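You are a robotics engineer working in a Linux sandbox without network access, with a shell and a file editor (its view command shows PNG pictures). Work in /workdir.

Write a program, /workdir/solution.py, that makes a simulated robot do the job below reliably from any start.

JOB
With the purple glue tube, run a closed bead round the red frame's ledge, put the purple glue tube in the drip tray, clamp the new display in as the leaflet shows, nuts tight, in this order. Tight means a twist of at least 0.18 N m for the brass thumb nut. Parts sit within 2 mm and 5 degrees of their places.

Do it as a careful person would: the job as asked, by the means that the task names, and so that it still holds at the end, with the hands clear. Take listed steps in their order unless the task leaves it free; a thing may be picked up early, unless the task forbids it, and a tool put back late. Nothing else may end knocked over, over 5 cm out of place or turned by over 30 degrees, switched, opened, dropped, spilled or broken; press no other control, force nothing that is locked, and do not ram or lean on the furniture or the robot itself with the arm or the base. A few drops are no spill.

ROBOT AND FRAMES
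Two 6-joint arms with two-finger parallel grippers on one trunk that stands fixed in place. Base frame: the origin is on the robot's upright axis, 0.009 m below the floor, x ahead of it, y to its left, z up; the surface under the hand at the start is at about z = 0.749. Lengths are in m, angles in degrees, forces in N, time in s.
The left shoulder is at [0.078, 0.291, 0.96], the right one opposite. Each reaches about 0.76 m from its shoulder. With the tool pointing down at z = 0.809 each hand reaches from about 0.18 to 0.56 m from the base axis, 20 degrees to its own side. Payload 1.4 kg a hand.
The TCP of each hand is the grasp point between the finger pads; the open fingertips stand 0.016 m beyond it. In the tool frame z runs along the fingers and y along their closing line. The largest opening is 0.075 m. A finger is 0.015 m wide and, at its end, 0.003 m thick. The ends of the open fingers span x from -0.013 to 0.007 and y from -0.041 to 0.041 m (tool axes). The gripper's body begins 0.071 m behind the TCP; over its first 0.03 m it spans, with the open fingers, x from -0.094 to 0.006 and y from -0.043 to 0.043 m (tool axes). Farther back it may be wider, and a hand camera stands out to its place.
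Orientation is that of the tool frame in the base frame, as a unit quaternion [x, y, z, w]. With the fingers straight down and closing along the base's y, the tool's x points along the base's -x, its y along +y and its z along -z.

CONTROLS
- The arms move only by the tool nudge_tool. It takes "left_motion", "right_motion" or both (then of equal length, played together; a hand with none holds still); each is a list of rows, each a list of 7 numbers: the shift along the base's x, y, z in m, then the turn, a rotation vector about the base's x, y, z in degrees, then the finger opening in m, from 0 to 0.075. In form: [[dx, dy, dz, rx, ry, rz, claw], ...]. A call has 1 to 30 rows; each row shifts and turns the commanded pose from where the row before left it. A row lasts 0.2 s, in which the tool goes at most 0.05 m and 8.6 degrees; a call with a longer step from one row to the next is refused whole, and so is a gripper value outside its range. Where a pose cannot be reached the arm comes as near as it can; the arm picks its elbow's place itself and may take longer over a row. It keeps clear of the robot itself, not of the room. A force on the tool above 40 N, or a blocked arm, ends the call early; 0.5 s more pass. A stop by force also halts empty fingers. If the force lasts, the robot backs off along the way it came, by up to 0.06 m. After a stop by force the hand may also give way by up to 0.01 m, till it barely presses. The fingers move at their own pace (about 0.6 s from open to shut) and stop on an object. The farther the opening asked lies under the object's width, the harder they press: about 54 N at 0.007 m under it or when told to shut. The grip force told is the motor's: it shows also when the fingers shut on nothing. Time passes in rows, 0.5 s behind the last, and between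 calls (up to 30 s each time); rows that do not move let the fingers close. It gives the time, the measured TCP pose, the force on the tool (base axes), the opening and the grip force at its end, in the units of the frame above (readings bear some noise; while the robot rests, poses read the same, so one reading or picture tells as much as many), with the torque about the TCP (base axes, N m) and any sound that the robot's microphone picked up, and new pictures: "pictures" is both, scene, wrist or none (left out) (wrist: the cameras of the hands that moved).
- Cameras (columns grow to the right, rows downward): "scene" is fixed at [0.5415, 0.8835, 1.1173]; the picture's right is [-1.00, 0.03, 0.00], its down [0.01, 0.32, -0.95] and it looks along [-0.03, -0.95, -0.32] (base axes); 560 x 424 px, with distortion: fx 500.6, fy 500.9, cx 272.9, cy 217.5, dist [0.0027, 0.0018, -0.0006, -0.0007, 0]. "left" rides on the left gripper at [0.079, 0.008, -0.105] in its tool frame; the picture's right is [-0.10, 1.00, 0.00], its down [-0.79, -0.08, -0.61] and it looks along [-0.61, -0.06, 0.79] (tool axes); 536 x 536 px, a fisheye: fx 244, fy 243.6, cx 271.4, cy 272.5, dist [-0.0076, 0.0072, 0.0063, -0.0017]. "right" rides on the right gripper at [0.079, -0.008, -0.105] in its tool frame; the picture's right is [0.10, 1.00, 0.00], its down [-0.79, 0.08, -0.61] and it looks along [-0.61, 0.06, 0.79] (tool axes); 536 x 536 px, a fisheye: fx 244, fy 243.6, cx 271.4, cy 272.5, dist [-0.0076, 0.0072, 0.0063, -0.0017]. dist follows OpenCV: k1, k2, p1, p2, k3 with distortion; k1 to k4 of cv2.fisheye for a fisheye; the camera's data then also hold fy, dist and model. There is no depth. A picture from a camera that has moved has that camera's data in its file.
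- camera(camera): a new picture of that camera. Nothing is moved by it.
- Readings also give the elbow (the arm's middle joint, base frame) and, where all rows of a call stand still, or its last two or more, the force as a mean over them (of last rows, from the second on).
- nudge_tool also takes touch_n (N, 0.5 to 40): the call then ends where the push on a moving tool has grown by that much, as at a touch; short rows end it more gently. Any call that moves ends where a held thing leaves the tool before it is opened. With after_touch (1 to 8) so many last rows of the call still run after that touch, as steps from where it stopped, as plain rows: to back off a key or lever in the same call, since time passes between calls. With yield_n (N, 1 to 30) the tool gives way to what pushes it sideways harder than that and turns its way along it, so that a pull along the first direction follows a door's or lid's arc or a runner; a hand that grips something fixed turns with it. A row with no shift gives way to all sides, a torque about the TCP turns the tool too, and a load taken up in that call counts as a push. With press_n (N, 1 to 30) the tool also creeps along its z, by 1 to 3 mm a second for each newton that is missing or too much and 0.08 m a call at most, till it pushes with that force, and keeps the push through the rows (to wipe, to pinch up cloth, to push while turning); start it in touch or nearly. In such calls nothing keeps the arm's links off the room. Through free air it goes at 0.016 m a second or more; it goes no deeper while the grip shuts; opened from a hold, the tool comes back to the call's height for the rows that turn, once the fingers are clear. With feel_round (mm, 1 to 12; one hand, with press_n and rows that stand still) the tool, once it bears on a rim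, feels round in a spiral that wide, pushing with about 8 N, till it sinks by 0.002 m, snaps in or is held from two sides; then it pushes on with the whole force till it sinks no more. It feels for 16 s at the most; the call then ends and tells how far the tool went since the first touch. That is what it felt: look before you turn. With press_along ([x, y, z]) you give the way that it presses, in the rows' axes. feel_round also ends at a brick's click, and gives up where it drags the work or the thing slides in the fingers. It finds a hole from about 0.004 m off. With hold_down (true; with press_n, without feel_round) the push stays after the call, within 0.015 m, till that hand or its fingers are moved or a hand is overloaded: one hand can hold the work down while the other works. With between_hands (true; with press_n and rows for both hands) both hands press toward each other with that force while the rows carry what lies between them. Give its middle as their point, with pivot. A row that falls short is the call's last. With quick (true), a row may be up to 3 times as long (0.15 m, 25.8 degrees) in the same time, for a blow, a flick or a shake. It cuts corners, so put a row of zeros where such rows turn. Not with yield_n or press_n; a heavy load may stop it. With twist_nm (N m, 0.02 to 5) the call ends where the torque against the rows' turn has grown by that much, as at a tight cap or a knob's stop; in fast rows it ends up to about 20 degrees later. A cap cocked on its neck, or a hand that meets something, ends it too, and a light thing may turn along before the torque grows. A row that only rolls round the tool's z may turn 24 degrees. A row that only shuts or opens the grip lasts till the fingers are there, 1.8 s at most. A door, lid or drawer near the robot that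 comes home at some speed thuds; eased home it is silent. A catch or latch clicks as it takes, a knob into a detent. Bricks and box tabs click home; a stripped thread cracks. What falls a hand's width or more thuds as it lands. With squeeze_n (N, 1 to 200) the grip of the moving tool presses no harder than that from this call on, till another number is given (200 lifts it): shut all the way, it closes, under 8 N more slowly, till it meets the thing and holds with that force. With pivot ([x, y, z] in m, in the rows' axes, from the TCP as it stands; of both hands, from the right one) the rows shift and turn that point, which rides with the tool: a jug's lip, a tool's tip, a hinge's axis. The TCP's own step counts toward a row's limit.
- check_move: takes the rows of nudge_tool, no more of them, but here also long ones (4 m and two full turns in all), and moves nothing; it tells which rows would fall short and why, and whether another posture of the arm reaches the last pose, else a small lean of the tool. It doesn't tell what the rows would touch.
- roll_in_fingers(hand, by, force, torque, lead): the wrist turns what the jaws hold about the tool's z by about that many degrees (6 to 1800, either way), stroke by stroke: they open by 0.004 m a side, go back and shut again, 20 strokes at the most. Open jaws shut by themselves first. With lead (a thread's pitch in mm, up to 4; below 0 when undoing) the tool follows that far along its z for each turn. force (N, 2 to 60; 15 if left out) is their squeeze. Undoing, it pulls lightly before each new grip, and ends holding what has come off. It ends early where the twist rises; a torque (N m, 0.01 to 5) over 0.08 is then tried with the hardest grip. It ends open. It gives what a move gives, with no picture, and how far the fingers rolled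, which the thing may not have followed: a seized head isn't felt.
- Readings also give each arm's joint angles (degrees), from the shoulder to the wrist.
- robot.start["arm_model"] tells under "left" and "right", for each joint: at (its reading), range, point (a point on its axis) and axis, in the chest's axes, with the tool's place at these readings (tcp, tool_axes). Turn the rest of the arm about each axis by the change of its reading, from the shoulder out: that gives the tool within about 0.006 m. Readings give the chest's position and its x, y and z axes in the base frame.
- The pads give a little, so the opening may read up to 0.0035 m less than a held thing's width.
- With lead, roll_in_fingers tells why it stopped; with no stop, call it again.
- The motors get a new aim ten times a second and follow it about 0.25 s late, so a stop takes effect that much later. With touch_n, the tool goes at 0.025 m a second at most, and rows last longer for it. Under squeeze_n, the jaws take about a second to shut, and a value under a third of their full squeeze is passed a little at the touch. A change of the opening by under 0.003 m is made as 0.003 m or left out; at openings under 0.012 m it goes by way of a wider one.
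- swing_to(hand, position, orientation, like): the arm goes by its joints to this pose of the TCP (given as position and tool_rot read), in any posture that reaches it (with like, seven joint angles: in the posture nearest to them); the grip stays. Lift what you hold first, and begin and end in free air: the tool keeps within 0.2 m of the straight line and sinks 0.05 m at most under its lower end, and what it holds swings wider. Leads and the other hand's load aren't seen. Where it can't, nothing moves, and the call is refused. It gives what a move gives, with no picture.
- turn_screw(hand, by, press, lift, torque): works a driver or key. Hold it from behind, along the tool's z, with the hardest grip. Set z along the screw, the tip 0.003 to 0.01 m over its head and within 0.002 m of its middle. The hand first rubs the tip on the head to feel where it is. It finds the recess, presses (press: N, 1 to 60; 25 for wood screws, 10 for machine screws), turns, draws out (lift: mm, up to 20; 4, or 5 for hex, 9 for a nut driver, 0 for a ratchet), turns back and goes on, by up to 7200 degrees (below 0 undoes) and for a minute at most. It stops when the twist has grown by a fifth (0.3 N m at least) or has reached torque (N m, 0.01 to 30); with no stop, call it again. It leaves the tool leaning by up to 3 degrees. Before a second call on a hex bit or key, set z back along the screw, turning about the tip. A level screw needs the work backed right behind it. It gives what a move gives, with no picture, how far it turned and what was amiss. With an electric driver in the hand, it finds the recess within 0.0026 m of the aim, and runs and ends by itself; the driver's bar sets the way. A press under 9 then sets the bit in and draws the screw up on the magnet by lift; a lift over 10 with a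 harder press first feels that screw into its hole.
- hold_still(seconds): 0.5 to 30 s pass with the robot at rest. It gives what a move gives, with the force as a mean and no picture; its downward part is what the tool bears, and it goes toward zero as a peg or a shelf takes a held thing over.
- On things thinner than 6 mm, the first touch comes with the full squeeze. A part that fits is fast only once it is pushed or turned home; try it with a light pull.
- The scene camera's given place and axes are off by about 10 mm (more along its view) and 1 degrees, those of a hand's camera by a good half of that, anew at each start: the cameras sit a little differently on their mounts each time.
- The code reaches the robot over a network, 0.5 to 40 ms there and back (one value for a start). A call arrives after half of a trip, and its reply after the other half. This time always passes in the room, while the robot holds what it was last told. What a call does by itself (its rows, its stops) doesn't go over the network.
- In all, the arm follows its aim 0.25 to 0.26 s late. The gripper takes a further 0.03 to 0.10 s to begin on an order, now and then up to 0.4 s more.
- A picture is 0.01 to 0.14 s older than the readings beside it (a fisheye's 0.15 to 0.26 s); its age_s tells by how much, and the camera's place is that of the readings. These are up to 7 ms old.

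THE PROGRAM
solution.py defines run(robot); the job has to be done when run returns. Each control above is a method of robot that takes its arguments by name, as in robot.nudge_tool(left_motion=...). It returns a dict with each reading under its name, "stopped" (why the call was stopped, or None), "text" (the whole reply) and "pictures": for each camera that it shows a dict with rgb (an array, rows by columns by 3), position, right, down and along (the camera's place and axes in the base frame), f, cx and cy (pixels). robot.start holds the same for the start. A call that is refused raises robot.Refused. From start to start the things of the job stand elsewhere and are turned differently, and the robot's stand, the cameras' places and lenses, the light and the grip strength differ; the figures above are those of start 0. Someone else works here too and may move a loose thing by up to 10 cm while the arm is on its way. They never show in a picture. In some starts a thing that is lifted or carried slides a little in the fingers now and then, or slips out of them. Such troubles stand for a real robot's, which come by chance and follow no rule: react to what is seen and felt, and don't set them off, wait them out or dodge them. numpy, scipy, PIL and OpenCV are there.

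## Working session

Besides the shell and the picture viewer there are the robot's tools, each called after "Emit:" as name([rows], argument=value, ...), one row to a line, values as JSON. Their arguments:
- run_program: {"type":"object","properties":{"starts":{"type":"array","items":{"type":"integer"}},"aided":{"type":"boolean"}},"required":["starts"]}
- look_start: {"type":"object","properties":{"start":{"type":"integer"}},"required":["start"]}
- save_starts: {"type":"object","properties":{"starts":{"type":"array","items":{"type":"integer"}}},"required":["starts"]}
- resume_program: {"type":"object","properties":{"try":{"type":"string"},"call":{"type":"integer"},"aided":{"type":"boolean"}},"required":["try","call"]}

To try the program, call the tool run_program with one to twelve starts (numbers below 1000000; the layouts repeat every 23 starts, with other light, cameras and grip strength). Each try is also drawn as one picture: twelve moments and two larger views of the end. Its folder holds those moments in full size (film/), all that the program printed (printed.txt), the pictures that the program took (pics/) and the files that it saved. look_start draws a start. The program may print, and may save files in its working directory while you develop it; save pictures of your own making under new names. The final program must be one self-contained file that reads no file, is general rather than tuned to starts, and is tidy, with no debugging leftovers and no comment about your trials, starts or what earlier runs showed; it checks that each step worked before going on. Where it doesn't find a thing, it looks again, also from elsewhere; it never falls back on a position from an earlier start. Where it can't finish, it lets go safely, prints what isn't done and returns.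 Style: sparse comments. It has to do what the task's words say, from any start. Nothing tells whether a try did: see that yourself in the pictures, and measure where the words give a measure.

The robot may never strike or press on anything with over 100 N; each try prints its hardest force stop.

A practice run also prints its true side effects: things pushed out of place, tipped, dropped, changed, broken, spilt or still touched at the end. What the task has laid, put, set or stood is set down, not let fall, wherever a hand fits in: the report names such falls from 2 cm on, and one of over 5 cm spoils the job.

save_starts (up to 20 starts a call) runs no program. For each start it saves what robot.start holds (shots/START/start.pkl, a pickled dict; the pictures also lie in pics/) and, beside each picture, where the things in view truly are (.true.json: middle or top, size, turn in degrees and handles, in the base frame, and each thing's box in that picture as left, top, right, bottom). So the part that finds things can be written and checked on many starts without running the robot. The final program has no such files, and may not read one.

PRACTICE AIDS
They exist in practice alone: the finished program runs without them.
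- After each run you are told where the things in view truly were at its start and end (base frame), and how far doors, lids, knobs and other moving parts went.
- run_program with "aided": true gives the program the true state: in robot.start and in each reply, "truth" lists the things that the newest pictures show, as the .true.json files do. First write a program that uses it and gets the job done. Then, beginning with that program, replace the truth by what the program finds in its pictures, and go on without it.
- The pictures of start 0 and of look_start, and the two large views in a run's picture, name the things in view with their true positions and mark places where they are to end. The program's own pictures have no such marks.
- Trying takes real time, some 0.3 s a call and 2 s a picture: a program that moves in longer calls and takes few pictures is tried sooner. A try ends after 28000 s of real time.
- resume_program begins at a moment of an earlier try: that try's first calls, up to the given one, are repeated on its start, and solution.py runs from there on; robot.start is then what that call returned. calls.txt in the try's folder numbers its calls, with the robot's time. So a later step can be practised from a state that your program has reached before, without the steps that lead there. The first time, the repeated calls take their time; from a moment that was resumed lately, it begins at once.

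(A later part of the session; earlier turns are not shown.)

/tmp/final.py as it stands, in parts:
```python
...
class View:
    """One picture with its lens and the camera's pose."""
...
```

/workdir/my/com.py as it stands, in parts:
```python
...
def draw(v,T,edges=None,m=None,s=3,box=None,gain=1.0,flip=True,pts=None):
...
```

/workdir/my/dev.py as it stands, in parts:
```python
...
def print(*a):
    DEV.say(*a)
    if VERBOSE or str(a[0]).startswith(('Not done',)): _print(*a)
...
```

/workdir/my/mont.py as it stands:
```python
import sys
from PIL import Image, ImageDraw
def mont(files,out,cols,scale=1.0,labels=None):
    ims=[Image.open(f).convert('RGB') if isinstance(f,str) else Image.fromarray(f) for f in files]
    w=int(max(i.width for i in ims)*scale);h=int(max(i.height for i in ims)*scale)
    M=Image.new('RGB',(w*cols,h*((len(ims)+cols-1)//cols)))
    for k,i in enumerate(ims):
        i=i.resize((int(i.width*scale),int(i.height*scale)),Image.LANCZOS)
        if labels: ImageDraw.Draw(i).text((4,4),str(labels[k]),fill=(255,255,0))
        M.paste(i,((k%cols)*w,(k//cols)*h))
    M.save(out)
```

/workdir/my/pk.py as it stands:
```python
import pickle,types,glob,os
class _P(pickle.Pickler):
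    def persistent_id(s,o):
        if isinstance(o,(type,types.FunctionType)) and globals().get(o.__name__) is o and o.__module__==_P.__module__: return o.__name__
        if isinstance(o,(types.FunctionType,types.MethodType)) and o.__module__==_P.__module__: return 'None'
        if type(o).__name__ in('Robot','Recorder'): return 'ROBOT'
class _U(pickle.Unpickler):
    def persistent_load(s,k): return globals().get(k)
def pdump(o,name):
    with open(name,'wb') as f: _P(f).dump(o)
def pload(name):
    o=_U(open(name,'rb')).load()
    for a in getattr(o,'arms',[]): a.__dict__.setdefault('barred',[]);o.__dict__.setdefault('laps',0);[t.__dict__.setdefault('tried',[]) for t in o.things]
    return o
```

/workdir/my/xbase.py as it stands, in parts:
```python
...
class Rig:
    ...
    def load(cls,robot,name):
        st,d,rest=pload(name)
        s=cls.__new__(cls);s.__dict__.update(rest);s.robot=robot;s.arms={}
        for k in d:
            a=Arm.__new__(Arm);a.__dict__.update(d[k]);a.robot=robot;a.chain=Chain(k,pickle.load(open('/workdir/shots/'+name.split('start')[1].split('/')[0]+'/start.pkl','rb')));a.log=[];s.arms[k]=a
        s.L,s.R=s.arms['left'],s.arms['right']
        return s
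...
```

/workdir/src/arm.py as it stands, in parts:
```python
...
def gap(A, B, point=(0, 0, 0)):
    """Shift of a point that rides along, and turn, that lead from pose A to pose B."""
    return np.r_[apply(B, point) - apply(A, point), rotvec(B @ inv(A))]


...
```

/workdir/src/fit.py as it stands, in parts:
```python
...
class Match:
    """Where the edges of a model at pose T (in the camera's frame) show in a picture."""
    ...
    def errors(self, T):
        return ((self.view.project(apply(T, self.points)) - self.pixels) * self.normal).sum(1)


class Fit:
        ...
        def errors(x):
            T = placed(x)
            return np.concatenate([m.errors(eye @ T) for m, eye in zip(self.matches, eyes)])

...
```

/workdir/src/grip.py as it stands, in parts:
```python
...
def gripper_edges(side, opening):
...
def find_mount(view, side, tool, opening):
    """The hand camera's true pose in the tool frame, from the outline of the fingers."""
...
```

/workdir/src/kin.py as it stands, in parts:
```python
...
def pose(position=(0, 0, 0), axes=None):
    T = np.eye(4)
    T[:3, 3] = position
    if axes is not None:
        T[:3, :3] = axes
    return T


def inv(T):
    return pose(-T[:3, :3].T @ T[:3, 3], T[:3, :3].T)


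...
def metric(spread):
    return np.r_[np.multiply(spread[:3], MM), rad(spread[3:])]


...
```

```bash
cd /workdir && awk '/== step 3/{f=1} f' runs/066_start190/detail.txt | cut -c1-200 | head -120
```

```text
[227] == step 3 the glue tube into the drip tray True 1058.2 cpu 98
[227] choose display left cost 1.5 q [-14.  19.  48.  25.   4.  75.] tilt 6 b 0.0 u 0.8 s 0
[228] refit display 161 0.95 True d [ 3.8  6.  -0.3 -1.  -0.8 -0.2] at [-70.3 268.4  -2.5  -0.6   0.5   2.1] col [116. 122.] ERR [ 6.2  9.  -3. ]
[229] refit display 154 0.91 True d [-6.4 -6.1 -4.3  0.9 -0.8 -0. ] at [-76.6 262.1  -6.9   0.4  -0.3   2.1] col [106. 107.] ERR [-0.1  2.8 -7.4]
[229] votes [0. 0. 0.] ERR [-0.1  2.8 -7.4]
[230] refit display 155 0.91 True d [ 0.3 -0.6  0.  -0.2  0.1 -0. ] at [-76.2 261.5  -6.8   0.1  -0.2   2.1] col [109. 110.] ERR [ 0.3  2.2 -7.3]
[230] votes [0. 0. 0.] ERR [ 0.3  2.2 -7.3]
[230] clasped 0.0676 8.5
[230] gripped display 0.0671 30.4
[230] bring cost 0.5 [-45.  52. -14.  54.   2.  46.]
[231] anchor right 373 0.72 [ 0.4  0.3 -0.5]
[232] anchor left 252 0.81 [ 1.  -1.6  3.6]
[232] measure2 display 179 0.73 True d [-2.2 -0.3 -0.4 -0.1  0.5 -0.4] at [ 2.2 -4.  29.9 -0.3 -0.5 -0.4] col [117. 118.] ERR [-0.7  0.1 -0.6]
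[232] frame 125 0.82 [-0.3 -0.4  0. ]
[233] anchor right 367 0.77 [ 0.2  0.5 -0.5]
[234] anchor left 264 0.80 [0.3 0.9 0.2]
[234] measure4 display 149 0.59 False d [-0.   0.  -0.  -0.  -0.1  0. ] at [ 0.1 -1.5 16.1 -0.5 -0.4 -0.3] col [118. 118.] ERR [-0.8  0.5 -0.4]
[234] frame 73 0.84 [-0.5 -0.2  0. ]
[235] anchor right 366 0.81 [-0.1 -0.1  0.1]
[236] anchor left 255 0.78 [-1.1  0.1  0.3]
[236] measure6 display 137 0.53 False d [-0.   0.   0.  -0.  -0.1 -0. ] at [-0.4 -1.1 13.4  0.2 -0.2 -0.1] col [118. 119.] ERR [-0.4 -0.1 -0.1]
[236] frame 64 0.90 [-0.5 -0.2 -0. ]
[236] align [-0.2  1.8 -5.4 -0.3  0.2  0.4]
[237] anchor right 362 0.81 [-0.1 -0.1  0.1]
[238] anchor left 278 0.85 [0.2 0.1 0.6]
[238] measure8 display 142 0.57 False d [-0.  0. -0. -0.  0. -0.] at [ 0.1 -0.7 13.6 -0.3 -0.5  0.2] col [118. 118.] ERR [-0.9  0.4 -0.9]
[238] frame 66 0.88 [-0.4  0.3  0.1]
[238] align [-1.1  1.9 -5.6  0.5  0.6 -0.1]
[239] anchor right 348 0.78 [-0.   0.   0.1]
[240] anchor left 284 0.86 [-0.1  0.2  0.4]
[240] measure8 display 138 0.54 False d [-0.   0.   0.  -0.  -0.1  0. ] at [ 0.7 -0.7 13.3  0.4 -0.1  0.1] col [118. 118.] ERR [-0.3  0.3 -0.2]
[240] frame 65 0.84 [0.1 0.5 0.2]
[240] align [-1.3  2.3 -5.2 -0.6  0.2  0.2]
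[241] anchor right 344 0.74 [-0.1 -0.2  0.5]
[242] anchor left 283 0.86 [-0.5 -0.2  0.4]
[242] measure8 display 137 0.54 False d [-0.   0.   0.  -0.  -0.1 -0. ] at [ 0.9 -0.7 13.3  0.1 -0.2  0.1] col [118. 118.] ERR [-1.1  0.4 -0.2]
[242] frame 63 0.86 [0.5 0.3 0.1]
[242] align [-0.8  1.9 -5.3 -0.2  0.2  0.1]
[243] anchor right 361 0.77 [ 0.2  0.4 -0.5]
[244] anchor left 267 0.81 [-0.7 -0.3  0.4]
[244] measure8 display 150 0.59 False d [ 0.  -0.  -0.  -0.   0.1  0.1] at [ 0.8 -0.8 13.6 -0.2 -0.7  0.1] col [117. 119.] ERR [-1.2  0.2 -0.9]
[244] frame 71 0.89 [0.5 0.2 0. ]
[244] align [-0.7  1.9 -5.7  0.4  0.7 -0.1]
[245] anchor right 367 0.79 [-0.1  0.  -0. ]
[246] anchor left 266 0.80 [-0.5 -0.2  0.5]
[246] measure8 display 140 0.55 False d [ 0.  -0.  -0.  -0.   0.1  0. ] at [ 1.  -1.1 13.3  0.1 -0.   0. ] col [117. 119.] ERR [-0.9 -0.1 -0.2]
[246] frame 70 0.88 [ 0.4 -0.1  0. ]
[246] align [-1.3  2.  -5.2 -0.1  0.   0. ]
[246] Setback: the display does not come to rest over its place.
[246] choose display left cost 0.6 q False tilt 6 b 62.0 u 0.6 s 0
[246] bring cost 0.6 [-45.  53. -14.  52.   2.  46.]
[247] anchor right 353 0.62 [-1.4  0.5  1.1]
[248] anchor left 258 0.79 [ 1.3 -1.8 -4.3]
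[248] measure8 display 189 0.72 True d [-0.   0.   0.1  0.  -0.2 -0.1] at [ 0.8 -1.2 21.6  0.1 -0.3 -0.2] col [115. 116.] ERR [-1.2 -0.2 -0.9]
[248] frame 73 0.75 [ 0.7 -0.2 -0. ]
[249] anchor right 331 0.67 [ 0.3  0.3 -0.3]
[250] anchor left 271 0.83 [0.3 0.6 1.8]
[250] measure8 display 178 0.71 True d [-0.   0.   0.   0.  -0.1 -0. ] at [ 4.1 -0.9 19.  -0.4 -0.6  0.2] col [116. 118.] ERR [-0.9  0.2 -0.5]
[250] frame 91 0.83 [ 0.9 -0.2  0.1]
[250] STRAY left 761 [10.4  4.7  3.4  2.9  3.4  3.2  3.4  3.5  3.5  3.1  3.5  3.   3.2  2.9  2.8  7. ]
[251] anchor right 340 0.75 [-0.5 -0.7  0.9]
[252] anchor left 257 0.74 [-0.7  0.1 -0.5]
[252] measure8 display 174 0.66 True d [-0.  -0.   0.1  0.1 -0.2 -0. ] at [ 3.4 -3.1 11.3  0.  -0.  -0.3] col [117. 118.] ERR [-1.6  0.  -0.2]
[252] frame 73 0.85 [-0.3  0.1  0.5]
[252] align [-8.   6.5 -2.7 -0.1  0.   2.6]
[253] anchor right 318 0.69 [ 0.2  0.2 -0.3]
[254] anchor left 294 0.82 [ 1.7 -0.7  0.4]
[254] measure8 display 144 0.58 False d [-0.  -0.   0.1  0.1 -0.1  0. ] at [ 3.6 -2.2 11.6 -0.9 -0.5  0.8] col [116. 117.] ERR [-0.4 -0.1  0.1]
[254] frame 94 0.90 [-0.5  0.5  0.4]
[254] align [-9.   5.6 -3.2  1.5  0.5 -1.5]
[255] anchor right 351 0.76 [-0.1 -0.2  0.2]
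[256] anchor left 259 0.78 [-0.4 -0.1 -0.3]
[256] measure8 display 139 0.55 False d [-0.   0.   0.1  0.1  0.1  0. ] at [ 0.9 -0.8 11.5  0.1  0.4  0.1] col [117. 118.] ERR [-1.   0.2 -0. ]
[256] frame 58 0.84 [-0.5  0.5  0.2]
[256] align [-3.2  2.8 -3.  -0.1 -0.3  0.3]
[257] anchor right 311 0.75 [ 0.1  0.2 -0.3]
[258] anchor left 270 0.82 [0.4 0.  0.9]
[258] measure8 display 144 0.57 False d [-0.  0.  0. -0.  0.  0.] at [ 1.1 -0.6 11.3 -0.1  0.2  0.4] col [117. 118.] ERR [-0.9  0.4 -0.2]
[258] frame 66 0.88 [-0.5  0.6  0.1]
[258] align [-3.4  2.5 -2.8  0.2 -0.2 -0.7]
[259] anchor right 334 0.75 [-0.1  0.2  0. ]
[260] anchor left 261 0.79 [-0.5 -0.   0.2]
[260] measure8 display 138 0.54 False d [-0.   0.1  0.2  0.1  0.2  0.1] at [ 0.9 -0.7 11.5 -0.2  0.2  0.1] col [116. 117.] ERR [-1.1  0.3  0. ]
[260] frame 66 0.84 [-0.3  0.5  0. ]
[260] align [-2.6  2.5 -3.   0.3 -0.2 -0.2]
[261] anchor right 342 0.77 [ 0.1  0.1 -0.1]
[262] anchor left 255 0.77 [ 0.4 -0.2 -0.4]
[262] measure8 display 138 0.55 False d [-0.   0.2  0.7  0.3 -0.   0.2] at [ 1.  -0.4 12.1  0.2  0.4  0.3] col [116. 117.] ERR [-1.   0.6  0.6]
[262] frame 68 0.89 [-0.3  0.5  0. ]
[262] align [-2.8  2.  -3.8 -0.4 -0.3 -1. ]
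[262] Setback: the display does not come to rest over its place.
[262] choose display left cost 0.8 q False tilt 5 b 62.3 u 0.8 s 0
[262] bring cost 0.8 [-45.  52. -13.  52.   1.  46.]
[263] anchor right 372 0.66 [ 0.3 -0.  -0.6]
[264] anchor left 268 0.80 [-0.8  0.6 -1.7]
[264] measure8 display 175 0.65 True d [ 0.1 -0.3 -0.8 -0.4  0.  -0.2] at [-3.6  4.1 21.2  0.1  1.   0.1] col [117. 118.] ERR [-0.6  0.  -0.3]
[264] frame 73 0.71 [-0.3  0.3 -0.1]
[265] anchor right 351 0.74 [-0.1 -0.1  0. ]
[266] anchor left 292 0.87 [-0.5  0.1  1.2]
[266] measure8 display 173 0.69 True d [ 0.  -0.1 -0.3 -0.1 -0.  -0. ] at [ 2.2 -3.  17.7 -0.9 -0.6  0. ] col [116. 117.] ERR [-0.8  0.1 -0.8]
[266] frame 74 0.73 [-0.1  0.  -0.1]
[267] anchor right 315 0.72 [ 0.   0.1 -0.1]
[268] anchor left 265 0.80 [ 0.1 -0.2  0.5]
[268] measure8 display 128 0.51 False d [ 0.  -0.  -0.   0.   0.1 -0. ] at [ 1.5 -1.1 11.6  0.6  0.2 -0.2] col [116. 117.] ERR [-0.4 -0.1  0.1]
[268] frame 60 0.83 [-0.4  0.3 -0.1]
[268] align [-4.1  2.9 -3.2 -1.1 -0.2  0.5]
[269] anchor right 322 0.73 [-0.1  0.1  0. ]
[270] anchor left 272 0.82 [ 0.1 -0.6  0.2]
[270] measure8 display 132 0.52 False d [-0.  -0.   0.1  0.   0.  -0. ] at [ 1.  -0.8 11.8  0.4 -0.3 -0.3] col [116. 117.] ERR [-1.   0.2  0.3]
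[270] frame 68 0.87 [-0.5  0.4 -0.1]
[270] align [-3.2  2.4 -3.4 -0.7  0.4  0.8]
[271] anchor right 341 0.79 [ 0.3  0.7 -1. ]
[272] anchor left 257 0.78 [ 0.1 -0.2  0.3]
[272] measure8 display 132 0.53 False d [-0.1  0.1  0.3  0.2  0.1  0. ] at [ 1.1 -0.6 11.7  0.2  0.4 -0.2] col [116. 117.] ERR [-0.8  0.5  0.2]
[272] frame 70 0.89 [-0.8  0.5 -0. ]
[272] align [-4.3  2.2 -3.3 -0.4 -0.4  0.6]
[273] anchor right 348 0.74 [-0.4 -0.9  1.2]
[274] anchor left 266 0.80 [ 0.2  0.5 -0.5]
[274] measure8 display 144 0.57 False d [-0.1  0.3  0.9  0.6  0.3  0.2] at [ 1.1  0.  12.9  0.1  0.2  0.3] col [116. 117.] ERR [-0.9  1.1  0.4]
[274] frame 68 0.89 [-0.6  0.7  0.1]
```

```bash
cd /workdir && sed -n '85,140p' src/scan.py; awk '/== step 0/{exit} 1' runs/066_start194/detail.txt | cut -c1-160 | grep -v "^ \|^$" | head -40
```

```text
def purple_patches(views, points):
    """Poses of the purple patches of about the tube's size, with y along them."""
    purple = purpleness(views, points) > 0.55
    labels, count = ndimage.label(ndimage.binary_dilation(purple, iterations=4))
    for label in range(count):
        patch = points[purple & (labels == label + 1)]
        middle, size, turn = cv2.minAreaRect(patch[:, :2].astype(np.float32))
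        if len(patch) > 15 and 0.045 < max(size) < 0.11:
            yield pose([*middle, patch[0, 2]], rot(Z * rad(turn + 90 * (size[0] > size[1]))))


class Ground:
    """Where the green mat lies bare, and where unknown things stand up from it."""

    GRID = BENCH[::3, ::3]

    def __init__(self, views, table):
        flat = tones(views, self.GRID + Z * table)
        cast = np.ma.median(flat - np.ma.median(flat, 0), (1, 2), keepdims=True)
        ground = np.ma.median(flat - cast, 0)
        mat = ndimage.binary_opening((ground[..., 1] - ground[..., ::2].max(2) > 0.08).filled(False))
        green = np.ma.median(ground[mat], 0)
        self.bare = ((ground - green).std(2) < 0.05).filled(False)
        self.dull = (ground.std(2) < 0.15).filled(False) & ~self.bare
        mat = cv2.fillConvexPoly(mat.astype(np.uint8), cv2.convexHull(np.argwhere(mat.T)), 1)
        mat = ndimage.binary_erosion(mat, iterations=6, border_value=1)
        posts = []
        for height in (0.03, 0.045, 0.06):
            layer = tones(views, self.GRID + Z * (table + height)) - cast
            usual = np.ma.median(layer, 0)
            alike = (((layer - usual).std(3) < 0.09).mean(0) > 0.7) & (layer.count(0)[..., 0] >= 3)
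            vivid = ((usual - green).std(2) > 0.11) & (usual.std(2) > 0.15)
            posts.append(self.GRID[mat & (alike & vivid).filled(False)] + Z * (table + height))
        self.posts = np.concatenate(posts)
        self.dull &= mat

    def cells(self, points):
        return tuple(np.clip(np.round((points - self.GRID[0, 0])[..., :2] / (3 * CELL)), 0, np.subtract(self.bare.shape, 1)).astype(int).T)

    def free(self, beside=None):
        """How far each cell is from anything but the mat, or the flat sheet under a given point."""
        sheets, _ = ndimage.label(self.dull)
        clear = self.bare if beside is None else self.bare | self.dull & (sheets == sheets[self.cells(beside)])
        return ndimage.distance_transform_edt(ndimage.binary_closing(clear)) * 3 * CELL
[18] spot glue stand 330 0.41 True d [0. 0. 0. 0. 0. 0.] at [151.1 -66.8 -10.8  -0.   -0.   -0.7] col  
[18] spot glue tube 426 0.64 True d [0. 0. 0. 0. 0. 0.] at [152.3 -66.5  -0.5   0.4   0.1 -17.8] col  ERR [ 1.5 -1.4 -2. ]
[18] spot drip tray 486 0.79 True d [0. 0. 0. 0. 0. 0.] at [173.2 185.3 -11.1  -0.4  -1.6  88.3] col  ERR [ 2.6 -1.4 -0.2]
[18] spot display 716 0.82 True d [0. 0. 0. 0. 0. 0.] at [-62.5 230.6  -0.8  -0.1   1.1  10.8] col [-3. -3.] ERR [ 2.6 -0.5 -1.3]
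[18] spot press plate 1209 0.70 True d [0. 0. 0. 0. 0. 0.] at [ 116.1 -313.3   -5.     5.3   -0.2    1.6] col  ERR [-0.6 -4.  -1.9]
[18] spot thumb nut 310 0.67 True d [ 0.   0.   0.  -4.5 -5.7 -0.2] at [-93.5 -87.3 -12.8  -4.6  -5.6  -0.7] col [93. 96.] ERR [-1.  -1.  -1.9]
[18] spot thumb nut 299 0.67 True d [ 0.   0.   0.  -3.3 -6.9 -0.2] at [ -93.3 -174.2   -7.2   -3.3   -6.9   -0.7] col [93. 96.] ERR [ 0.1 -1.  -2.2]
[18] spot thumb nut 309 0.62 True d [ 0.   0.   0.  -4.7 -3.3 -0.1] at [ -12.8 -248.3   -8.9   -4.7   -3.3   -0.7] col [93. 96.] ERR [-0.1 -2.  -4. ]
[18] spot thumb nut 278 0.55 True d [0. 0. 0. 0. 0. 0.] at [   7.7 -141.3   -7.9   -2.9  -18.4   -0.7] col [93. 96.] ERR [ 2.2 -1.3 -3.3]
[18] Traceback (most recent call last):
cv2.error: OpenCV(4.12.0) /io/opencv/modules/imgproc/src/drawing.cpp:2404: error: (-215:Assertion failed) points.checkVector(2, CV_32S) >= 0 in function 'fillCo
[18] Setback: OpenCV(4.12.0) /io/opencv/modules/imgproc/src/drawing.cpp:2404: error: (-215:Assertion failed) points.checkVector(2, CV_32S) >= 0 in function 'fil
.
[36] spot glue stand 333 0.42 True d [0. 0. 0. 0. 0. 0.] at [150.3 -66.7 -10.9  -0.   -0.   -0.6] col  
[36] spot glue tube 362 0.55 True d [0. 0. 0. 0. 0. 0.] at [151.2 -68.3   0.8  -0.4   0.7 -17.9] col  ERR [ 1.4 -2.2 -0.7]
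[36] spot drip tray 468 0.73 True d [0. 0. 0. 0. 0. 0.] at [168.4 183.6  -8.9  -0.3  -1.1  88.2] col  ERR [-2.2 -3.1  2.1]
[36] spot display 783 0.77 True d [0. 0. 0. 0. 0. 0.] at [-60.7 230.9  -3.2   2.5   0.2  12.2] col [-10.  -8.] ERR [ 4.3 -0.2 -3.7]
[36] spot rubber pad 593 0.55 True d [0. 0. 0. 0. 0. 0.] at [ 38.7 250.1   1.3  -0.3  -2.3  10.3] col [77. 78.] ERR [ 0.9 -0.9 -0.7]
[36] spot press plate 1307 0.74 True d [0. 0. 0. 0. 0. 0.] at [ 114.9 -310.7   -4.9    5.4   -0.2    1.8] col  ERR [-1.7 -1.4 -1.8]
[36] spot thumb nut 286 0.74 True d [ 0.   0.   0.  -1.1 -9.  -0.1] at [-91.7 -86.6 -13.2  -1.2  -9.   -0.7] col [88. 93.] ERR [ 0.4 -0.7 -2.3]
[36] spot thumb nut 383 0.77 True d [ 0.   0.   0.   1.2 -7.9  0.1] at [ -94.2 -171.8   -5.6    1.2   -7.9   -0.7] col [88. 93.] ERR [-0.9  0.9 -0.6]
[36] spot thumb nut 431 0.78 True d [ 0.   0.   0.  -2.9 -6.6 -0.2] at [ -12.8 -245.7   -6.7   -2.9   -6.6   -0.7] col [88. 93.] ERR [-0.4  0.4 -1.7]
[36] spot thumb nut 281 0.59 True d [0. 0. 0. 0. 0. 0.] at [   5.3 -140.7   -7.6   -7.2  -11.2   -0.7] col [88. 93.] ERR [ 0.7 -0.3 -2.8]
[36] Traceback (most recent call last):
cv2.error: OpenCV(4.12.0) /io/opencv/modules/imgproc/src/drawing.cpp:2404: error: (-215:Assertion failed) points.checkVector(2, CV_32S) >= 0 in function 'fillCo
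[36] Setback: OpenCV(4.12.0) /io/opencv/modules/imgproc/src/drawing.cpp:2404: error: (-215:Assertion failed) points.checkVector(2, CV_32S) >= 0 in function 'fil
.
[54] spot glue stand 301 0.38 True d [0. 0. 0. 0. 0. 0.] at [149.4 -67.   -9.4   0.    0.   -0.6] col  
[54] spot glue tube 375 0.56 True d [0. 0. 0. 0. 0. 0.] at [151.5 -66.3   2.4   0.6   0.2 -17.4] col  ERR [ 0.9 -1.4  0.9]
[54] spot drip tray 493 0.72 True d [0. 0. 0. 0. 0. 0.] at [168.4 183.5  -9.3  -0.5  -0.8  87.8] col  ERR [-2.2 -3.1  1.7]
[54] spot display 802 0.79 True d [0. 0. 0. 0. 0. 0.] at [-62.6 230.6  -0.3   0.1   1.2  10.9] col [ 98. 107.] ERR [ 2.5 -0.5 -0.8]
[54] spot rubber pad 632 0.62 True d [0. 0. 0. 0. 0. 0.] at [ 36.9 249.7   2.6  -1.1  -3.    9.7] col [75. 78.] ERR [-0.9 -1.3  0.6]
[54] spot press plate 1434 0.82 True d [0. 0. 0. 0. 0. 0.] at [ 115.6 -310.8   -5.5   -0.     8.6 -177.9] col  ERR [-0.9 -1.6 -2.4]
[54] spot thumb nut 368 0.78 True d [ 0.   0.   0.  -2.2 -8.3 -0.2] at [-92.9 -86.3 -11.8  -2.2  -8.3  -0.7] col [91. 95.] ERR [-0.8 -0.3 -0.9]
[54] spot thumb nut 402 0.80 True d [ 0.   0.   0.  -1.  -8.4 -0.1] at [ -93.9 -172.2   -6.1   -1.1   -8.4   -0.7] col [91. 95.] ERR [-0.6  0.8 -1.2]
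[54] spot thumb nut 381 0.72 True d [ 0.   0.   0.  -0.7 -7.2 -0. ] at [ -12.6 -245.3   -6.9   -0.7   -7.2   -0.7] col [91. 95.] ERR [-0.3  0.5 -2. ]
[54] spot thumb nut 275 0.57 True d [ 0.   0.   0.   3.5 -5.7  0.2] at [   2.6 -137.4   -5.6    3.5   -5.7   -0.7] col [91. 95.] ERR [-1.4  1.8 -0.6]
[54] Traceback (most recent call last):
cv2.error: OpenCV(4.12.0) /io/opencv/modules/imgproc/src/drawing.cpp:2404: error: (-215:Assertion failed) points.checkVector(2, CV_32S) >= 0 in function 'fillCo
[54] Setback: OpenCV(4.12.0) /io/opencv/modules/imgproc/src/drawing.cpp:2404: error: (-215:Assertion failed) points.checkVector(2, CV_32S) >= 0 in function 'fil
```

```bash
cd /workdir && cat src/grip.py && sed -n '1,84p' src/scan.py
```

```text
# ------------------------------------------------------------- the gripper

OPEN = 0.075
FINGER_BACK = np.array([[6.2, 1.3, 16], [6.2, 2.9, 13.05], [6.25, 7.5, -12.5], [6.4, 10.7, -20.55], [6.45, 22.35, -48.3]]) * MM
FINGER_PAD = np.array([[-5.35, 0.1, 14.4], [-17.5, 0.05, 0.2], [-35.3, 1.3, -19.2]]) * MM
PLAIN_ROOT = np.array([[6.25, 25.25, -54.6], [6.3, 25.2, -62.7], [-24.2, 24.55, -63.1]]) * MM
RACK_ROOT = np.array([[5.8, 23.75, -52.7], [5.4, 24.15, -70.6], [-25.4, 26.2, -69.3]]) * MM
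RACK = np.array([[7.1, -10, -64.9], [7.1, -27, -64.9]]) * MM
MOTOR = np.array([[-35.55, 27.3, -100], [-35.55, 27.3, -125]]) * MM


def gripper_edges(side, opening):
    rack = 1 if side == "left" else -1
    parts = [strand((RACK + Y * opening / 2) * [1, rack, 1], Z, LIGHT)]
    for s in (1, -1):
        root = RACK_ROOT if s == rack else PLAIN_ROOT
        for line, out in ((FINGER_BACK, Y), (root, Y), (FINGER_PAD, -Y)):
            parts.append(strand((line + Y * opening / 2) * [1, s, 1], s * out, LIGHT))
        parts.append(strand(MOTOR * [1, s, 1], s * Y, LIGHT))
    return np.concatenate(parts)


def box(xs, ys, zs):
    return np.array([[x, y, z] for x in xs for y in ys for z in zs], float)


def gripper_solids(opening, tips=(1, -1)):
    solids = [box((-0.085, 0.004), (-0.042, 0.042), (-0.072, -0.088)),
              box((-0.07, -0.012), (-0.04, 0.04), (-0.085, -0.098)),
              np.r_[circle(0.03, -0.09, (-0.044, 0), 8), circle(0.03, -0.22, (-0.044, 0), 8)]]
    tip = np.r_[FINGER_BACK[:3], FINGER_PAD[:2], [[0.006, 0, 0.016], [0.006, 0, -0.013]]]
    root = np.r_[FINGER_BACK[2:], FINGER_PAD[1:], box((-0.085, 0.006), (0.003, 0.025), (-0.055, -0.07))]
    solids += [(part + Y * opening / 2) * [1, s, 1] for part, sides in ((tip, tips), (root, (1, -1))) for s in sides]
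    return solids + [box((0, 0.007), (-0.04, 0.04), (-0.065, -0.075))]


def find_mount(view, side, tool, opening):
    """The hand camera's true pose in the tool frame, from the outline of the fingers."""
    told = inv(tool) @ view.pose
    edges = gripper_edges(side, opening)
    edges["at"] -= told[:3, 3]
    view.pose = pose(axes=told[:3, :3])
    shifts = [np.zeros(3), *(0.008 * np.eye(3)), *(-0.008 * np.eye(3))]
    best = max((Fit([view], edges, pose(shift), (5, 5, 6, 0.4, 0.4, 0.4), (16, 8, 4, 2), np.eye(4)) for shift in shifts), key=counted)
    return pose(told[:3, 3]) @ inv(best.pose) @ view.pose


# ----------------------------------------------------- searching the bench

CELL = 0.003
BENCH = np.stack(np.meshgrid(np.arange(0.14, 0.86, CELL), np.arange(-0.7, 0.64, CELL), [0.0], indexing="ij"), -1)[:, :, 0]


def around(point, reach):
    inside = abs(BENCH - np.clip(point, BENCH[0, 0], BENCH[-1, -1])) < reach
    return BENCH[np.ix_(inside[:, 0, 0], inside[0, :, 1])]


def sharpness(view, points):
    rays = view.pose[:3, 3] - points
    return np.maximum(rays[..., 2], 0.02) / norm(rays, axis=-1) ** 3


def slopes(views, points):
    """Colour gradient over a level grid, blended from all views."""
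    total, weights = 0, 1e-3
    for view in views:
        uv = view.pixel(points)
        colour = view.sample(view.rgb, uv)
        weight = (cv2.erode(view.sees(uv).astype(np.uint8), None) * sharpness(view, points) ** 2).astype(np.float32)
        total += np.stack([cv2.Sobel(colour, -1, 0, 1), cv2.Sobel(colour, -1, 1, 0)]) * weight[..., None]
        weights += weight[..., None]
    return total / weights / 8


def scan(views, edges, ground, yaws, count):
    """The poses on a level grid where a model's edges show best."""
    edges = edges(Z) if callable(edges) else edges
    edges = edges[edges["kind"] != RIDGE]
    edges = edges[::max(1, len(edges) // 70)]
    rows, cols, rim = *ground.shape[:2], 60

    @functools.cache
    def field(level):
        return slopes(views, ground + Z * level * 0.008)

    @functools.cache
    def response(level, tint, either, sector):
        down, right = field(level) if either else field(level) @ np.float32(tint)[:, None]
        c, s = math.cos(sector * np.pi / 12), math.sin(sector * np.pi / 12)
        across, along = down * c + right * s, norm(right * c - down * s, axis=2)
        across = norm(across, axis=2) if either else across[..., 0]
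        return np.pad(cv2.dilate(np.maximum(across - along, 0) / (abs(across) + 1.5), None), rim)

    scores = np.zeros((len(yaws), rows, cols), np.float32)
    for score, yaw in zip(scores, yaws):
        for edge in shifted(edges, pose(axes=rot(Z * yaw))):
            i, j = np.round(edge["at"][:2] / CELL).astype(int) + rim
            sector = round(math.atan2(edge["out"][1], edge["out"][0]) * 12 / np.pi) % 24
            score += response(round(edge["at"][2] / 0.008), tuple(edge["tint"]), edge["kind"] == EITHER, sector)[i:i + rows, j:j + cols]
        score[:] = cv2.blur(score, (3, 3))
    seeds = []
    for _ in range(count):
        k, i, j = np.unravel_index(scores.argmax(), scores.shape)
        seeds.append(pose(ground[i, j], rot(Z * yaws[k])))
        scan.last.append(scores[k, i, j] / len(edges))  #DEV
        scores[abs(wrap(yaws - yaws[k])) < rad(25), max(i - 5, 0):i + 6, max(j - 5, 0):j + 6] = 0
    return seeds
scan.last = []  #DEV


def nearest(views, T, size, count=6):
    """The views that show most of a thing at T, and largest."""
    points = apply(T, circle(size, 0.01, count=8))
    worth = [(view.sees(view.pixel(points)) * sharpness(view, points) ** 0.5).sum() for view in views]
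    return [views[k] for k in np.argsort(worth)[:-count - 1:-1]]


def tones(views, points):
    """The logarithm of the points' colour in each view that shows them."""
    pixels = [view.pixel(points) for view in views]
    return np.ma.stack([np.ma.array(np.log(view.sample(view.rgb, uv) + 25), mask=np.dstack([~view.sees(uv)] * 3))
                        for view, uv in zip(views, pixels)])


def purpleness(views, points):
    """The share of the views in which each point looks purple."""
    colour = tones(views, points)
    return (colour[..., ::2].min(-1) - colour[..., 1] > 0.11).mean(0).filled(0)
```

Emit:
save_starts(starts=[190,194])

```text
shots/190: start.pkl, pics/000_scene.true.json, pics/000_right.true.json, pics/000_left.true.json
shots/194: start.pkl, pics/000_scene.true.json, pics/000_right.true.json, pics/000_left.true.json
```

```bash
cd /workdir && cat my/com.py | head -40; ls shots | tr '\n' ' '; cat src/fit.py
```

```text
import pickle,sys
sys.path.insert(0,'/workdir/my')
from plot import *
from mont import mont
for f in ['kin','cam','fit','grip','arm','press','tube','parts','scan','things','plan','look','hands','job']: exec(open(f'/workdir/src/{f}.py').read())
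exec(open('/workdir/my/pk.py').read())
np.set_printoptions(precision=2,suppress=True,linewidth=170)
def ortho(v,T,w,h,res,z=0,how=cv2.INTER_CUBIC):
    # T: object->camera ; columns = -y, rows = -x
    yy,xx=np.meshgrid(-np.arange(-w/2,w/2+res/2,res),-np.arange(-h/2,h/2+res/2,res))
    return np.clip(v.sample(v.rgb,v.project(apply(T,np.stack([xx,yy,xx*0+z],-1))),how),0,255)
def load6(s):
    st,L=pickle.load(open(f'/workdir/runs/006_start{s}/log.pkl','rb'))
    V=[]
    for side in L:
        for l in L[side]:
            if l[0]=='view':
                v=View(l[2]['pictures'][side]);v.side=side;v.o=l[2];v.cmd=l[1];V.append(v)
    tr={t['name']:t for t in st['truth']}
    return st,V,tr
def draw(v,T,edges=None,m=None,s=3,box=None,gain=1.0,flip=True,pts=None):
    if edges is not None and m is None: m=Match(v,T,edges,2)
    if callable(edges): edges=edges(inv(T)[:3,3])
    uv=np.zeros((0,2))
    if edges is not None:
        eye=inv(T)[:3,3];facing=((eye-edges['at'])*edges['out']).sum(1)>0
        uv=v.project(apply(T,edges['at']-np.outer(edges['drop']*facing,Z)))
    uv2=v.project(apply(T,pts)) if pts is not None else np.zeros((0,2))
    if box is None: box=(0,0,v.rgb.shape[1],v.rgb.shape[0])
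    elif np.isscalar(box):
        a=np.r_[uv,uv2];c=(a.min(0)+a.max(0))/2;x0,y0=np.clip(c-box/2,0,np.array(v.rgb.shape[1::-1])-box).astype(int);box=(x0,y0,x0+box,y0+box)
    x0,y0,x1,y1=box
    im=v.rgb*gain
    im=im+(v.usable==0)[...,None]*np.array([0,0,25],np.float32)
    im=cv2.resize(im[y0:y1,x0:x1],None,fx=s,fy=s,interpolation=cv2.INTER_CUBIC).clip(0,255).astype(np.uint8)
    def dot(p,c,r=1): cv2.circle(im,tuple(int(a) for a in ((p-[x0,y0]+.5)*s-.5)*16),int(r*13),c,-1,cv2.LINE_AA,4)
    good=np.zeros(len(uv),bool)
    if m is not None and len(m.found)==len(uv): good[m.found]=abs(m.errors(T))<.9
    for p,g in zip(uv,good): dot(p,(0,255,255) if g else (255,0,255))
    for p in uv2: dot(p,(255,255,0),1.5)
0 1 10 11 12 13 14 15 16 17 18 19 190 194 2 20 21 22 23 24 25 26 27 28 29 3 30 31 4 5 6 7 8 9 

# ------------------------------------------------------------ edge fitting

LIGHT = np.array([0.33, 0.34, 0.33])
GREEN = np.array([-0.6, 1.0, -0.4])
RED = np.array([1.0, -0.6, -0.4])
STEP, RIDGE, EITHER = range(3)
EDGE = np.dtype([("at", float, 3), ("along", float, 3), ("out", float, 3),
                 ("tint", float, 3), ("kind", int), ("drop", float)])


def strand(points, out, tint, kind=STEP, drop=0.0, spacing=0.002):
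    """Edge samples along a polyline; tint is the colour that grows toward out.

    Where the wall under the edge faces the camera, the outline lies lower by drop."""
    points = np.asarray(points, float)
    legs = np.diff(points, axis=0)
    marks = np.r_[0, np.cumsum(norm(legs, axis=1))]
    count = max(1, round(marks[-1] / spacing))
    stations = (np.arange(count) + 0.5) * marks[-1] / count
    leg = np.searchsorted(marks, stations) - 1
    edges = np.zeros(count, EDGE)
    edges["along"] = unit(legs[leg])
    edges["at"] = points[leg] + edges["along"] * (stations - marks[leg])[:, None]
    edges["out"] = np.cross(edges["along"], Z) if out is None else out
    edges["tint"], edges["kind"], edges["drop"] = tint, kind, drop
    return edges


def loop(points, tint, **style):
    return strand([*points, points[0]], None, tint, **style)


def rounded(half_x, half_y, z=0.0, radius=0.0, centre=(0, 0)):
    points = []
    for k, (sx, sy) in enumerate([(1, 1), (-1, 1), (-1, -1), (1, -1)]):
        for a in (k + np.linspace(0, 1, 5 if radius else 1)) * np.pi / 2:
            points.append([centre[0] + sx * (half_x - radius) + radius * math.cos(a),
                           centre[1] + sy * (half_y - radius) + radius * math.sin(a), z])
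    return np.array(points)


def circle(radius, z=0.0, centre=(0, 0), count=32):
    a = np.arange(count) * 2 * np.pi / count
    return np.c_[centre[0] + radius * np.cos(a), centre[1] + radius * np.sin(a), np.full(count, z)]


def outline(solid, eye, tint, **style):
    """Edge samples along the silhouette of a convex solid, seen from eye."""
    ahead = unit(solid.mean(0) - eye)
    right = unit(np.cross(ahead, [0.01, 0.02, 1]))
    rays = solid - eye
    flat = np.c_[rays @ right, rays @ np.cross(ahead, right)] / (rays @ ahead)[:, None]
    hull = solid[cv2.convexHull(flat.astype(np.float32), returnPoints=False).ravel()]
    edges = loop(hull, tint, **style)
    edges["out"] = unit(np.cross(edges["along"], edges["at"] - eye))
    return edges


def toward(edges, eye, least=0.25):
    return edges[(unit((eye - edges["at"]) * [1, 1, 0]) * edges["out"]).sum(1) > least]


class Match:
    """Where the edges of a model at pose T (in the camera's frame) show in a picture."""

    def __init__(self, view, T, edges, reach, least=1.2):
        eye = inv(T)[:3, 3]
        if callable(edges):
            edges = edges(eye)
        facing = ((eye - edges["at"]) * edges["out"]).sum(1) > 0
        points = edges["at"] - np.outer(edges["drop"] * facing, Z)
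        uv = view.project(apply(T, points))
        along = unit(view.project(apply(T, points + 1e-4 * edges["along"])) - uv + 1e-12)
        normal = along[:, ::-1] * [1, -1]
        outward = view.project(apply(T, points + 1e-4 * edges["out"])) - uv
        normal *= np.where((normal * outward).sum(1) < 0, -1, 1)[:, None]
        offsets = np.arange(-reach - 3, reach + 3.1, 0.5)
        scan = uv[:, None] + normal[:, None] * offsets[:, None]
        colour = sum(view.sample(view.rgb, scan + k * along[:, None]) for k in (-1.2, 0, 1.2)) / 3
        profile = (colour * edges["tint"][:, None]).sum(2)
        slope = 2 * ndimage.gaussian_filter1d(profile, 1.6, order=1, mode="nearest")
        crest = -4 * ndimage.gaussian_filter1d(profile - profile.mean(1, keepdims=True), 2.4, order=2, mode="nearest")
        change = 1.2 * norm(ndimage.gaussian_filter1d(colour, 1.6, axis=1, order=1, mode="nearest"), axis=2)
        response = np.choose(edges["kind"][:, None], [slope, crest, change])
        before, middle, after = response[:, :-2], response[:, 1:-1], response[:, 2:]
        peak = (middle >= before) & (middle > after) & (middle > least) & (abs(offsets[1:-1]) <= reach)
        peak &= view.sees(scan[:, 1:-1])
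        score = np.where(peak, np.sqrt(abs(middle)) * np.exp(-0.5 * (offsets[1:-1] / reach) ** 2), 0)
        pick = np.arange(len(edges)), score.argmax(1)
        shift = 0.25 * (before[pick] - after[pick]) / np.minimum(before[pick] - 2 * middle[pick] + after[pick], -1e-6)
        self.view = view
        self.visible = view.sees(uv)
        self.found = self.visible & (score[pick] > 0)
        self.points, self.normal = points[self.found], normal[self.found]
        self.pixels = (uv + normal * (offsets[1:-1][pick[1]] + shift)[:, None])[self.found]
        self.weight = np.minimum(1, middle[pick][self.found] / (3 * least))

    def errors(self, T):
        return ((self.view.project(apply(T, self.points)) - self.pixels) * self.normal).sum(1)


class Fit:
    """Pose of a model fitted to edges in one or more views.

    spread holds the prior's sigmas: three shifts (mm) and three turns (degrees) in the model's axes."""

    NOISE = 0.8

    def __init__(self, views, edges, guess, spread, reaches=(6, 3, 2), prior=None):
        prior = guess if prior is None else prior
        scale = metric(spread)
        offset = inv(prior) @ guess
        x = np.r_[offset[:3, 3], rotvec(offset)] / scale
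        eyes = [inv(view.pose) for view in views]

        def placed(x):
            return prior @ pose(x[:3] * scale[:3], rot(x[3:] * scale[3:]))

        def errors(x):
            T = placed(x)
            return np.concatenate([m.errors(eye @ T) for m, eye in zip(self.matches, eyes)])

        for reach in reaches:
            self.matches = [Match(view, eye @ placed(x), edges, reach) for view, eye in zip(views, eyes)]
            trust = np.concatenate([m.weight for m in self.matches]) / self.NOISE ** 2
            for width in (1.0, 0.5, 0.3, 0.2):
                e = errors(x)
                J = np.stack([(errors(x + 1e-3 * d) - e) / 1e-3 for d in np.eye(6)], 1)
                w = trust / (1 + (e / (width * reach + 0.2)) ** 2) ** 2
                H = J.T @ (J * w[:, None]) + np.eye(6)
                x = x - np.linalg.solve(H, J.T @ (w * e) + x)
        e = errors(x)
        self.pose = placed(x)
        self.cover = np.linalg.inv(H) * np.outer(scale, scale)
        self.count = int((abs(e) < 0.9).sum())
        self.support = self.count / max(1, sum(m.visible.sum() for m in self.matches))


def shifted(edges, T):
    edges = edges.copy()
    edges["at"] = apply(T, edges["at"])
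    for name in ("along", "out"):
        edges[name] = edges[name] @ T[:3, :3].T
    return edges
```

```bash
cd /workdir && sed -n '41,60p' my/com.py; cat > my/mt.py <<'E'
exec(open('/workdir/my/com.py').read())
import os
ims=[]
for s in sys.argv[1:] or sorted(os.listdir('/workdir/shots'),key=int):
    st=pickle.load(open(f'/workdir/shots/{s}/start.pkl','rb'))
    out=[]
    for side in ('left','right'):
        v=View(st['pictures'][side]);tool=pose(st[side+'_position'],Rotation.from_quat(st[side+'_tool_rot']).as_matrix())
        told=inv(tool)@v.pose
        M=find_mount(v,side,tool,st[side+'_opening'])
        v.pose=M;e=gripper_edges(side,st[side+'_opening'])
        m=Match(v,inv(M),e,2);cnt=(abs(m.errors(inv(M)))<.9).sum()
        out.append(f'{side} {cnt}/{m.visible.sum()} {np.round(gap(told,M)/metric(np.ones(6)),1)}')
        if sys.argv[1:]: ims.append(draw(v,inv(M),e,s=2,gain=1.6,box=(40,0,500,330)))
    print(s,*out)
if ims: cv2.imwrite('/workdir/my/m0.png',np.vstack([np.hstack(ims[k:k+2]) for k in range(0,len(ims),2)])[...,::-1])
E
python my/mt.py; python my/mt.py 190 194
```

```text
    return im[::-1,::-1].copy() if flip and v.fisheye else im
def nominal(side):
    s=1 if side=='left' else -1
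    A=np.array([[-.0977*s,.9952,0],[-.7872,-.0772*s,-.612],[-.609,-.0598*s,.791]]).T
    return pose((.0795,.0078*s,-.105),rot(rotvec(A)))
def toolpose(o,side): return pose(o[side+'_position'],Rotation.from_quat(o[side+'_tool_rot']).as_matrix())
def mounts(st): return {s:find_mount(View(st['pictures'][s]),s,toolpose(st,s),st[s+'_opening'])[0] for s in['left','right']}
def balance(v):
    c=np.median(v.rgb[455:490,255:290].reshape(-1,3),0);c=v.rgb[455:490,255:290].reshape(-1,3).mean(0)
    v.rgb=v.rgb*(c.mean()/c).astype(np.float32);return c
def loadrun(name,f='log.pkl'):
    st,d,r=pload(f'/workdir/runs/{name}/{f}')
    V={}
    for side in d:
        V[side]=[]
        for l in d[side]['log']:
            if isinstance(l[0],str):
                v=View(l[-1]['pictures'][side]);v.q,v.aim,v.tool,v.opening=l[1:5];v.H=d[side]['mount'];v.C=v.tool@v.H;v.truth=l[-1].get('truth');v.side=side
                hide(v,inv(v.H),gripper_solids(v.opening));V[side].append(v)
    return st,d,r,V
0 left 151/178 [-4.9 -5.2  9.5 -0.3 -0.5 -0.1] right 162/189 [ 1.5 -1.3 -6.4 -0.2 -0.3  0. ]
1 left 156/182 [-2.4  0.8  3.7  0.4 -0.  -0.2] right 168/189 [ 2.7 -1.5 -3.4 -0.3 -0.3  0.2]
2 left 170/189 [-2.6 -2.1 -2.6 -0.1 -0.6  0. ] right 152/181 [-7.5  4.2  5.1 -0.1  0.  -0.1]
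3 left 162/189 [-4.9  4.8 -2.3 -0.4 -0.4 -0.7] right 148/188 [-2.7  3.  -2.8  0.3  0.3 -0.6]
4 left 167/186 [-5.   0.7  1.4  0.2 -0.4 -0.2] right 175/189 [ 5.5  0.6 -5.2 -0.  -0.5  0.2]
5 left 169/185 [ 1.6  3.7  2.1 -0.7  0.1 -0. ] right 148/181 [-9.4  3.2  3.9 -0.8  0.2 -0. ]
6 left 174/189 [ 1.1  2.1 -9.5  0.1 -0.7 -0.2] right 161/183 [ 0.9 -0.2  4.4  0.2  0.  -0.1]
7 left 158/177 [-2.9  3.5 10.9  0.  -0.4  0.1] right 163/189 [ 2.5 -3.7 -0.4 -0.  -0.5  0.1]
8 left 173/184 [-4.2 -1.6  2.  -0.3  0.1  0.2] right 167/189 [-8.7 -2.2 -4.9  0.  -0.5 -0.3]
9 left 161/189 [ 2.7  1.4 -2.9 -0.3 -0.5 -0. ] right 152/189 [ 3.4 -0.2 -6.7 -0.2  0.5 -0.4]
10 left 147/178 [-2.9 -0.5  9.1  0.2  0.   0.2] right 152/184 [ 4.   1.6  4.3 -0.2 -0.3 -0.5]
11 left 169/185 [-0.6  7.   3.6 -0.2 -0.5 -0.8] right 173/189 [  5.5  -7.6 -13.   -0.1   0.7   0.5]
12 left 153/188 [-5.   1.5 -2.   0.4 -0.2 -0.2] right 157/189 [ 7.3 -1.8 -4.6  0.2 -0.1 -0.5]
13 left 167/186 [-2.9  2.   0.7 -0.3  0.  -0.4] right 169/189 [ 5.4  1.5 -1.8  0.2  0.  -0.2]
14 left 163/176 [-6.1  2.2 10.2 -0.4 -0.1 -0.1] right 179/188 [ 3.8  2.7 -0.  -1.1  0.1  0. ]
15 left 181/189 [ 4.3 -1.  -6.  -0.5  0.2 -0.1] right 153/185 [ 3.   7.1  2.7  0.2 -0.1 -0.5]
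16 left 169/189 [ 2.   2.2 -5.3 -0.2  0.  -0.1] right 178/186 [ 2.9  1.5  1.9 -0.4 -0.1 -0. ]
17 left 163/189 [ 2.3 -0.  -7.3 -0.6 -0.6 -0.4] right 163/176 [-5.5  2.8 11.7  0.1 -0.4 -0.2]
18 left 159/189 [-0.1 -5.8 -5.9  0.1 -0.2 -0.4] right 170/189 [ 3.7 -4.9 -2.9 -0.1  0.   0.1]
19 left 161/186 [-4.1  1.8  2.   0.1 -0.7 -0.2] right 174/189 [ 1.9 -1.1 -7.4 -0.1 -0.1  0.2]
20 left 178/189 [ 3.8  0.6 -1.4 -0.1 -0.3 -0.2] right 167/189 [ 7.1 -2.5 -3.2 -0.1 -0.4  0.1]
21 left 169/185 [-5.9  3.   0.1 -0.8  0.4 -0.2] right 161/189 [ 2.3 -0.  -9.5 -0.7  0.3  0.4]
22 left 182/189 [ 3.   4.3 -9.2 -0.3  0.1 -0.1] right 164/188 [ 0.2 -2.  -0.6  0.5  0.2 -0.3]
23 left 146/185 [-4.5  4.7  1.9 -0.8 -0.6  0.2] right 160/189 [  2.5   6.  -11.6  -0.3  -0.1   0.2]
24 left 159/184 [-0.7 -0.7  4.1 -0.2 -0.3  0.2] right 166/183 [-2.5 -5.5  3.6  0.1 -0.  -0.1]
25 left 174/185 [-2.8  6.   2.3 -0.2 -0.2 -0.5] right 164/189 [ 8.   2.5 -5.8 -0.5 -0.1 -0. ]
26 left 171/185 [ 2.4 -2.5  3.1 -0.3 -0.5 -0.1] right 146/184 [-4.9 -0.6  1.5  0.1  0.2 -0.1]
27 left 169/181 [-3.7  1.8  4.9 -0.2  0.4 -0.2] right 177/186 [-5.1  3.   1.5 -0.2 -0.1 -0.2]
28 left 152/180 [-7.1  1.   7.2 -0.3 -0.4 -0.1] right 152/179 [-10.3  -3.3   7.3  -0.2  -0.4   0.2]
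29 left 184/189 [ 1.5  3.3 -3.6  0.2 -0.2 -0.1] right 171/189 [ 5.  -1.3 -5.   0.1 -0.2  0.1]
30 left 165/189 [ 3.7  5.  -0.5 -0.3 -0.5 -0.4] right 155/189 [ 0.3  3.5 -4.2 -0.3 -0.5 -0.1]
31 left 176/182 [-2.  -2.2  5.8 -0.  -0.5 -0.3] right 154/181 [-2.5 -3.8  5.8  0.3 -0.1 -0.1]
190 left 78/189 [ 3.1  5.1 -7.4 -0.3  0.4 -0. ] right 157/177 [-11.7   1.    9.   -0.2  -0.3  -0. ]
194 left 153/189 [ 7.1  1.2 -6.8 -0.1 -0.3 -0.2] right 144/179 [-12.2  -1.2   7.5  -0.   -0.6  -0.2]
190 left 78/189 [ 3.1  5.1 -7.4 -0.3  0.4 -0. ] right 157/177 [-11.7   1.    9.   -0.2  -0.3  -0. ]
194 left 153/189 [ 7.1  1.2 -6.8 -0.1 -0.3 -0.2] right 144/179 [-12.2  -1.2   7.5  -0.   -0.6  -0.2]
```

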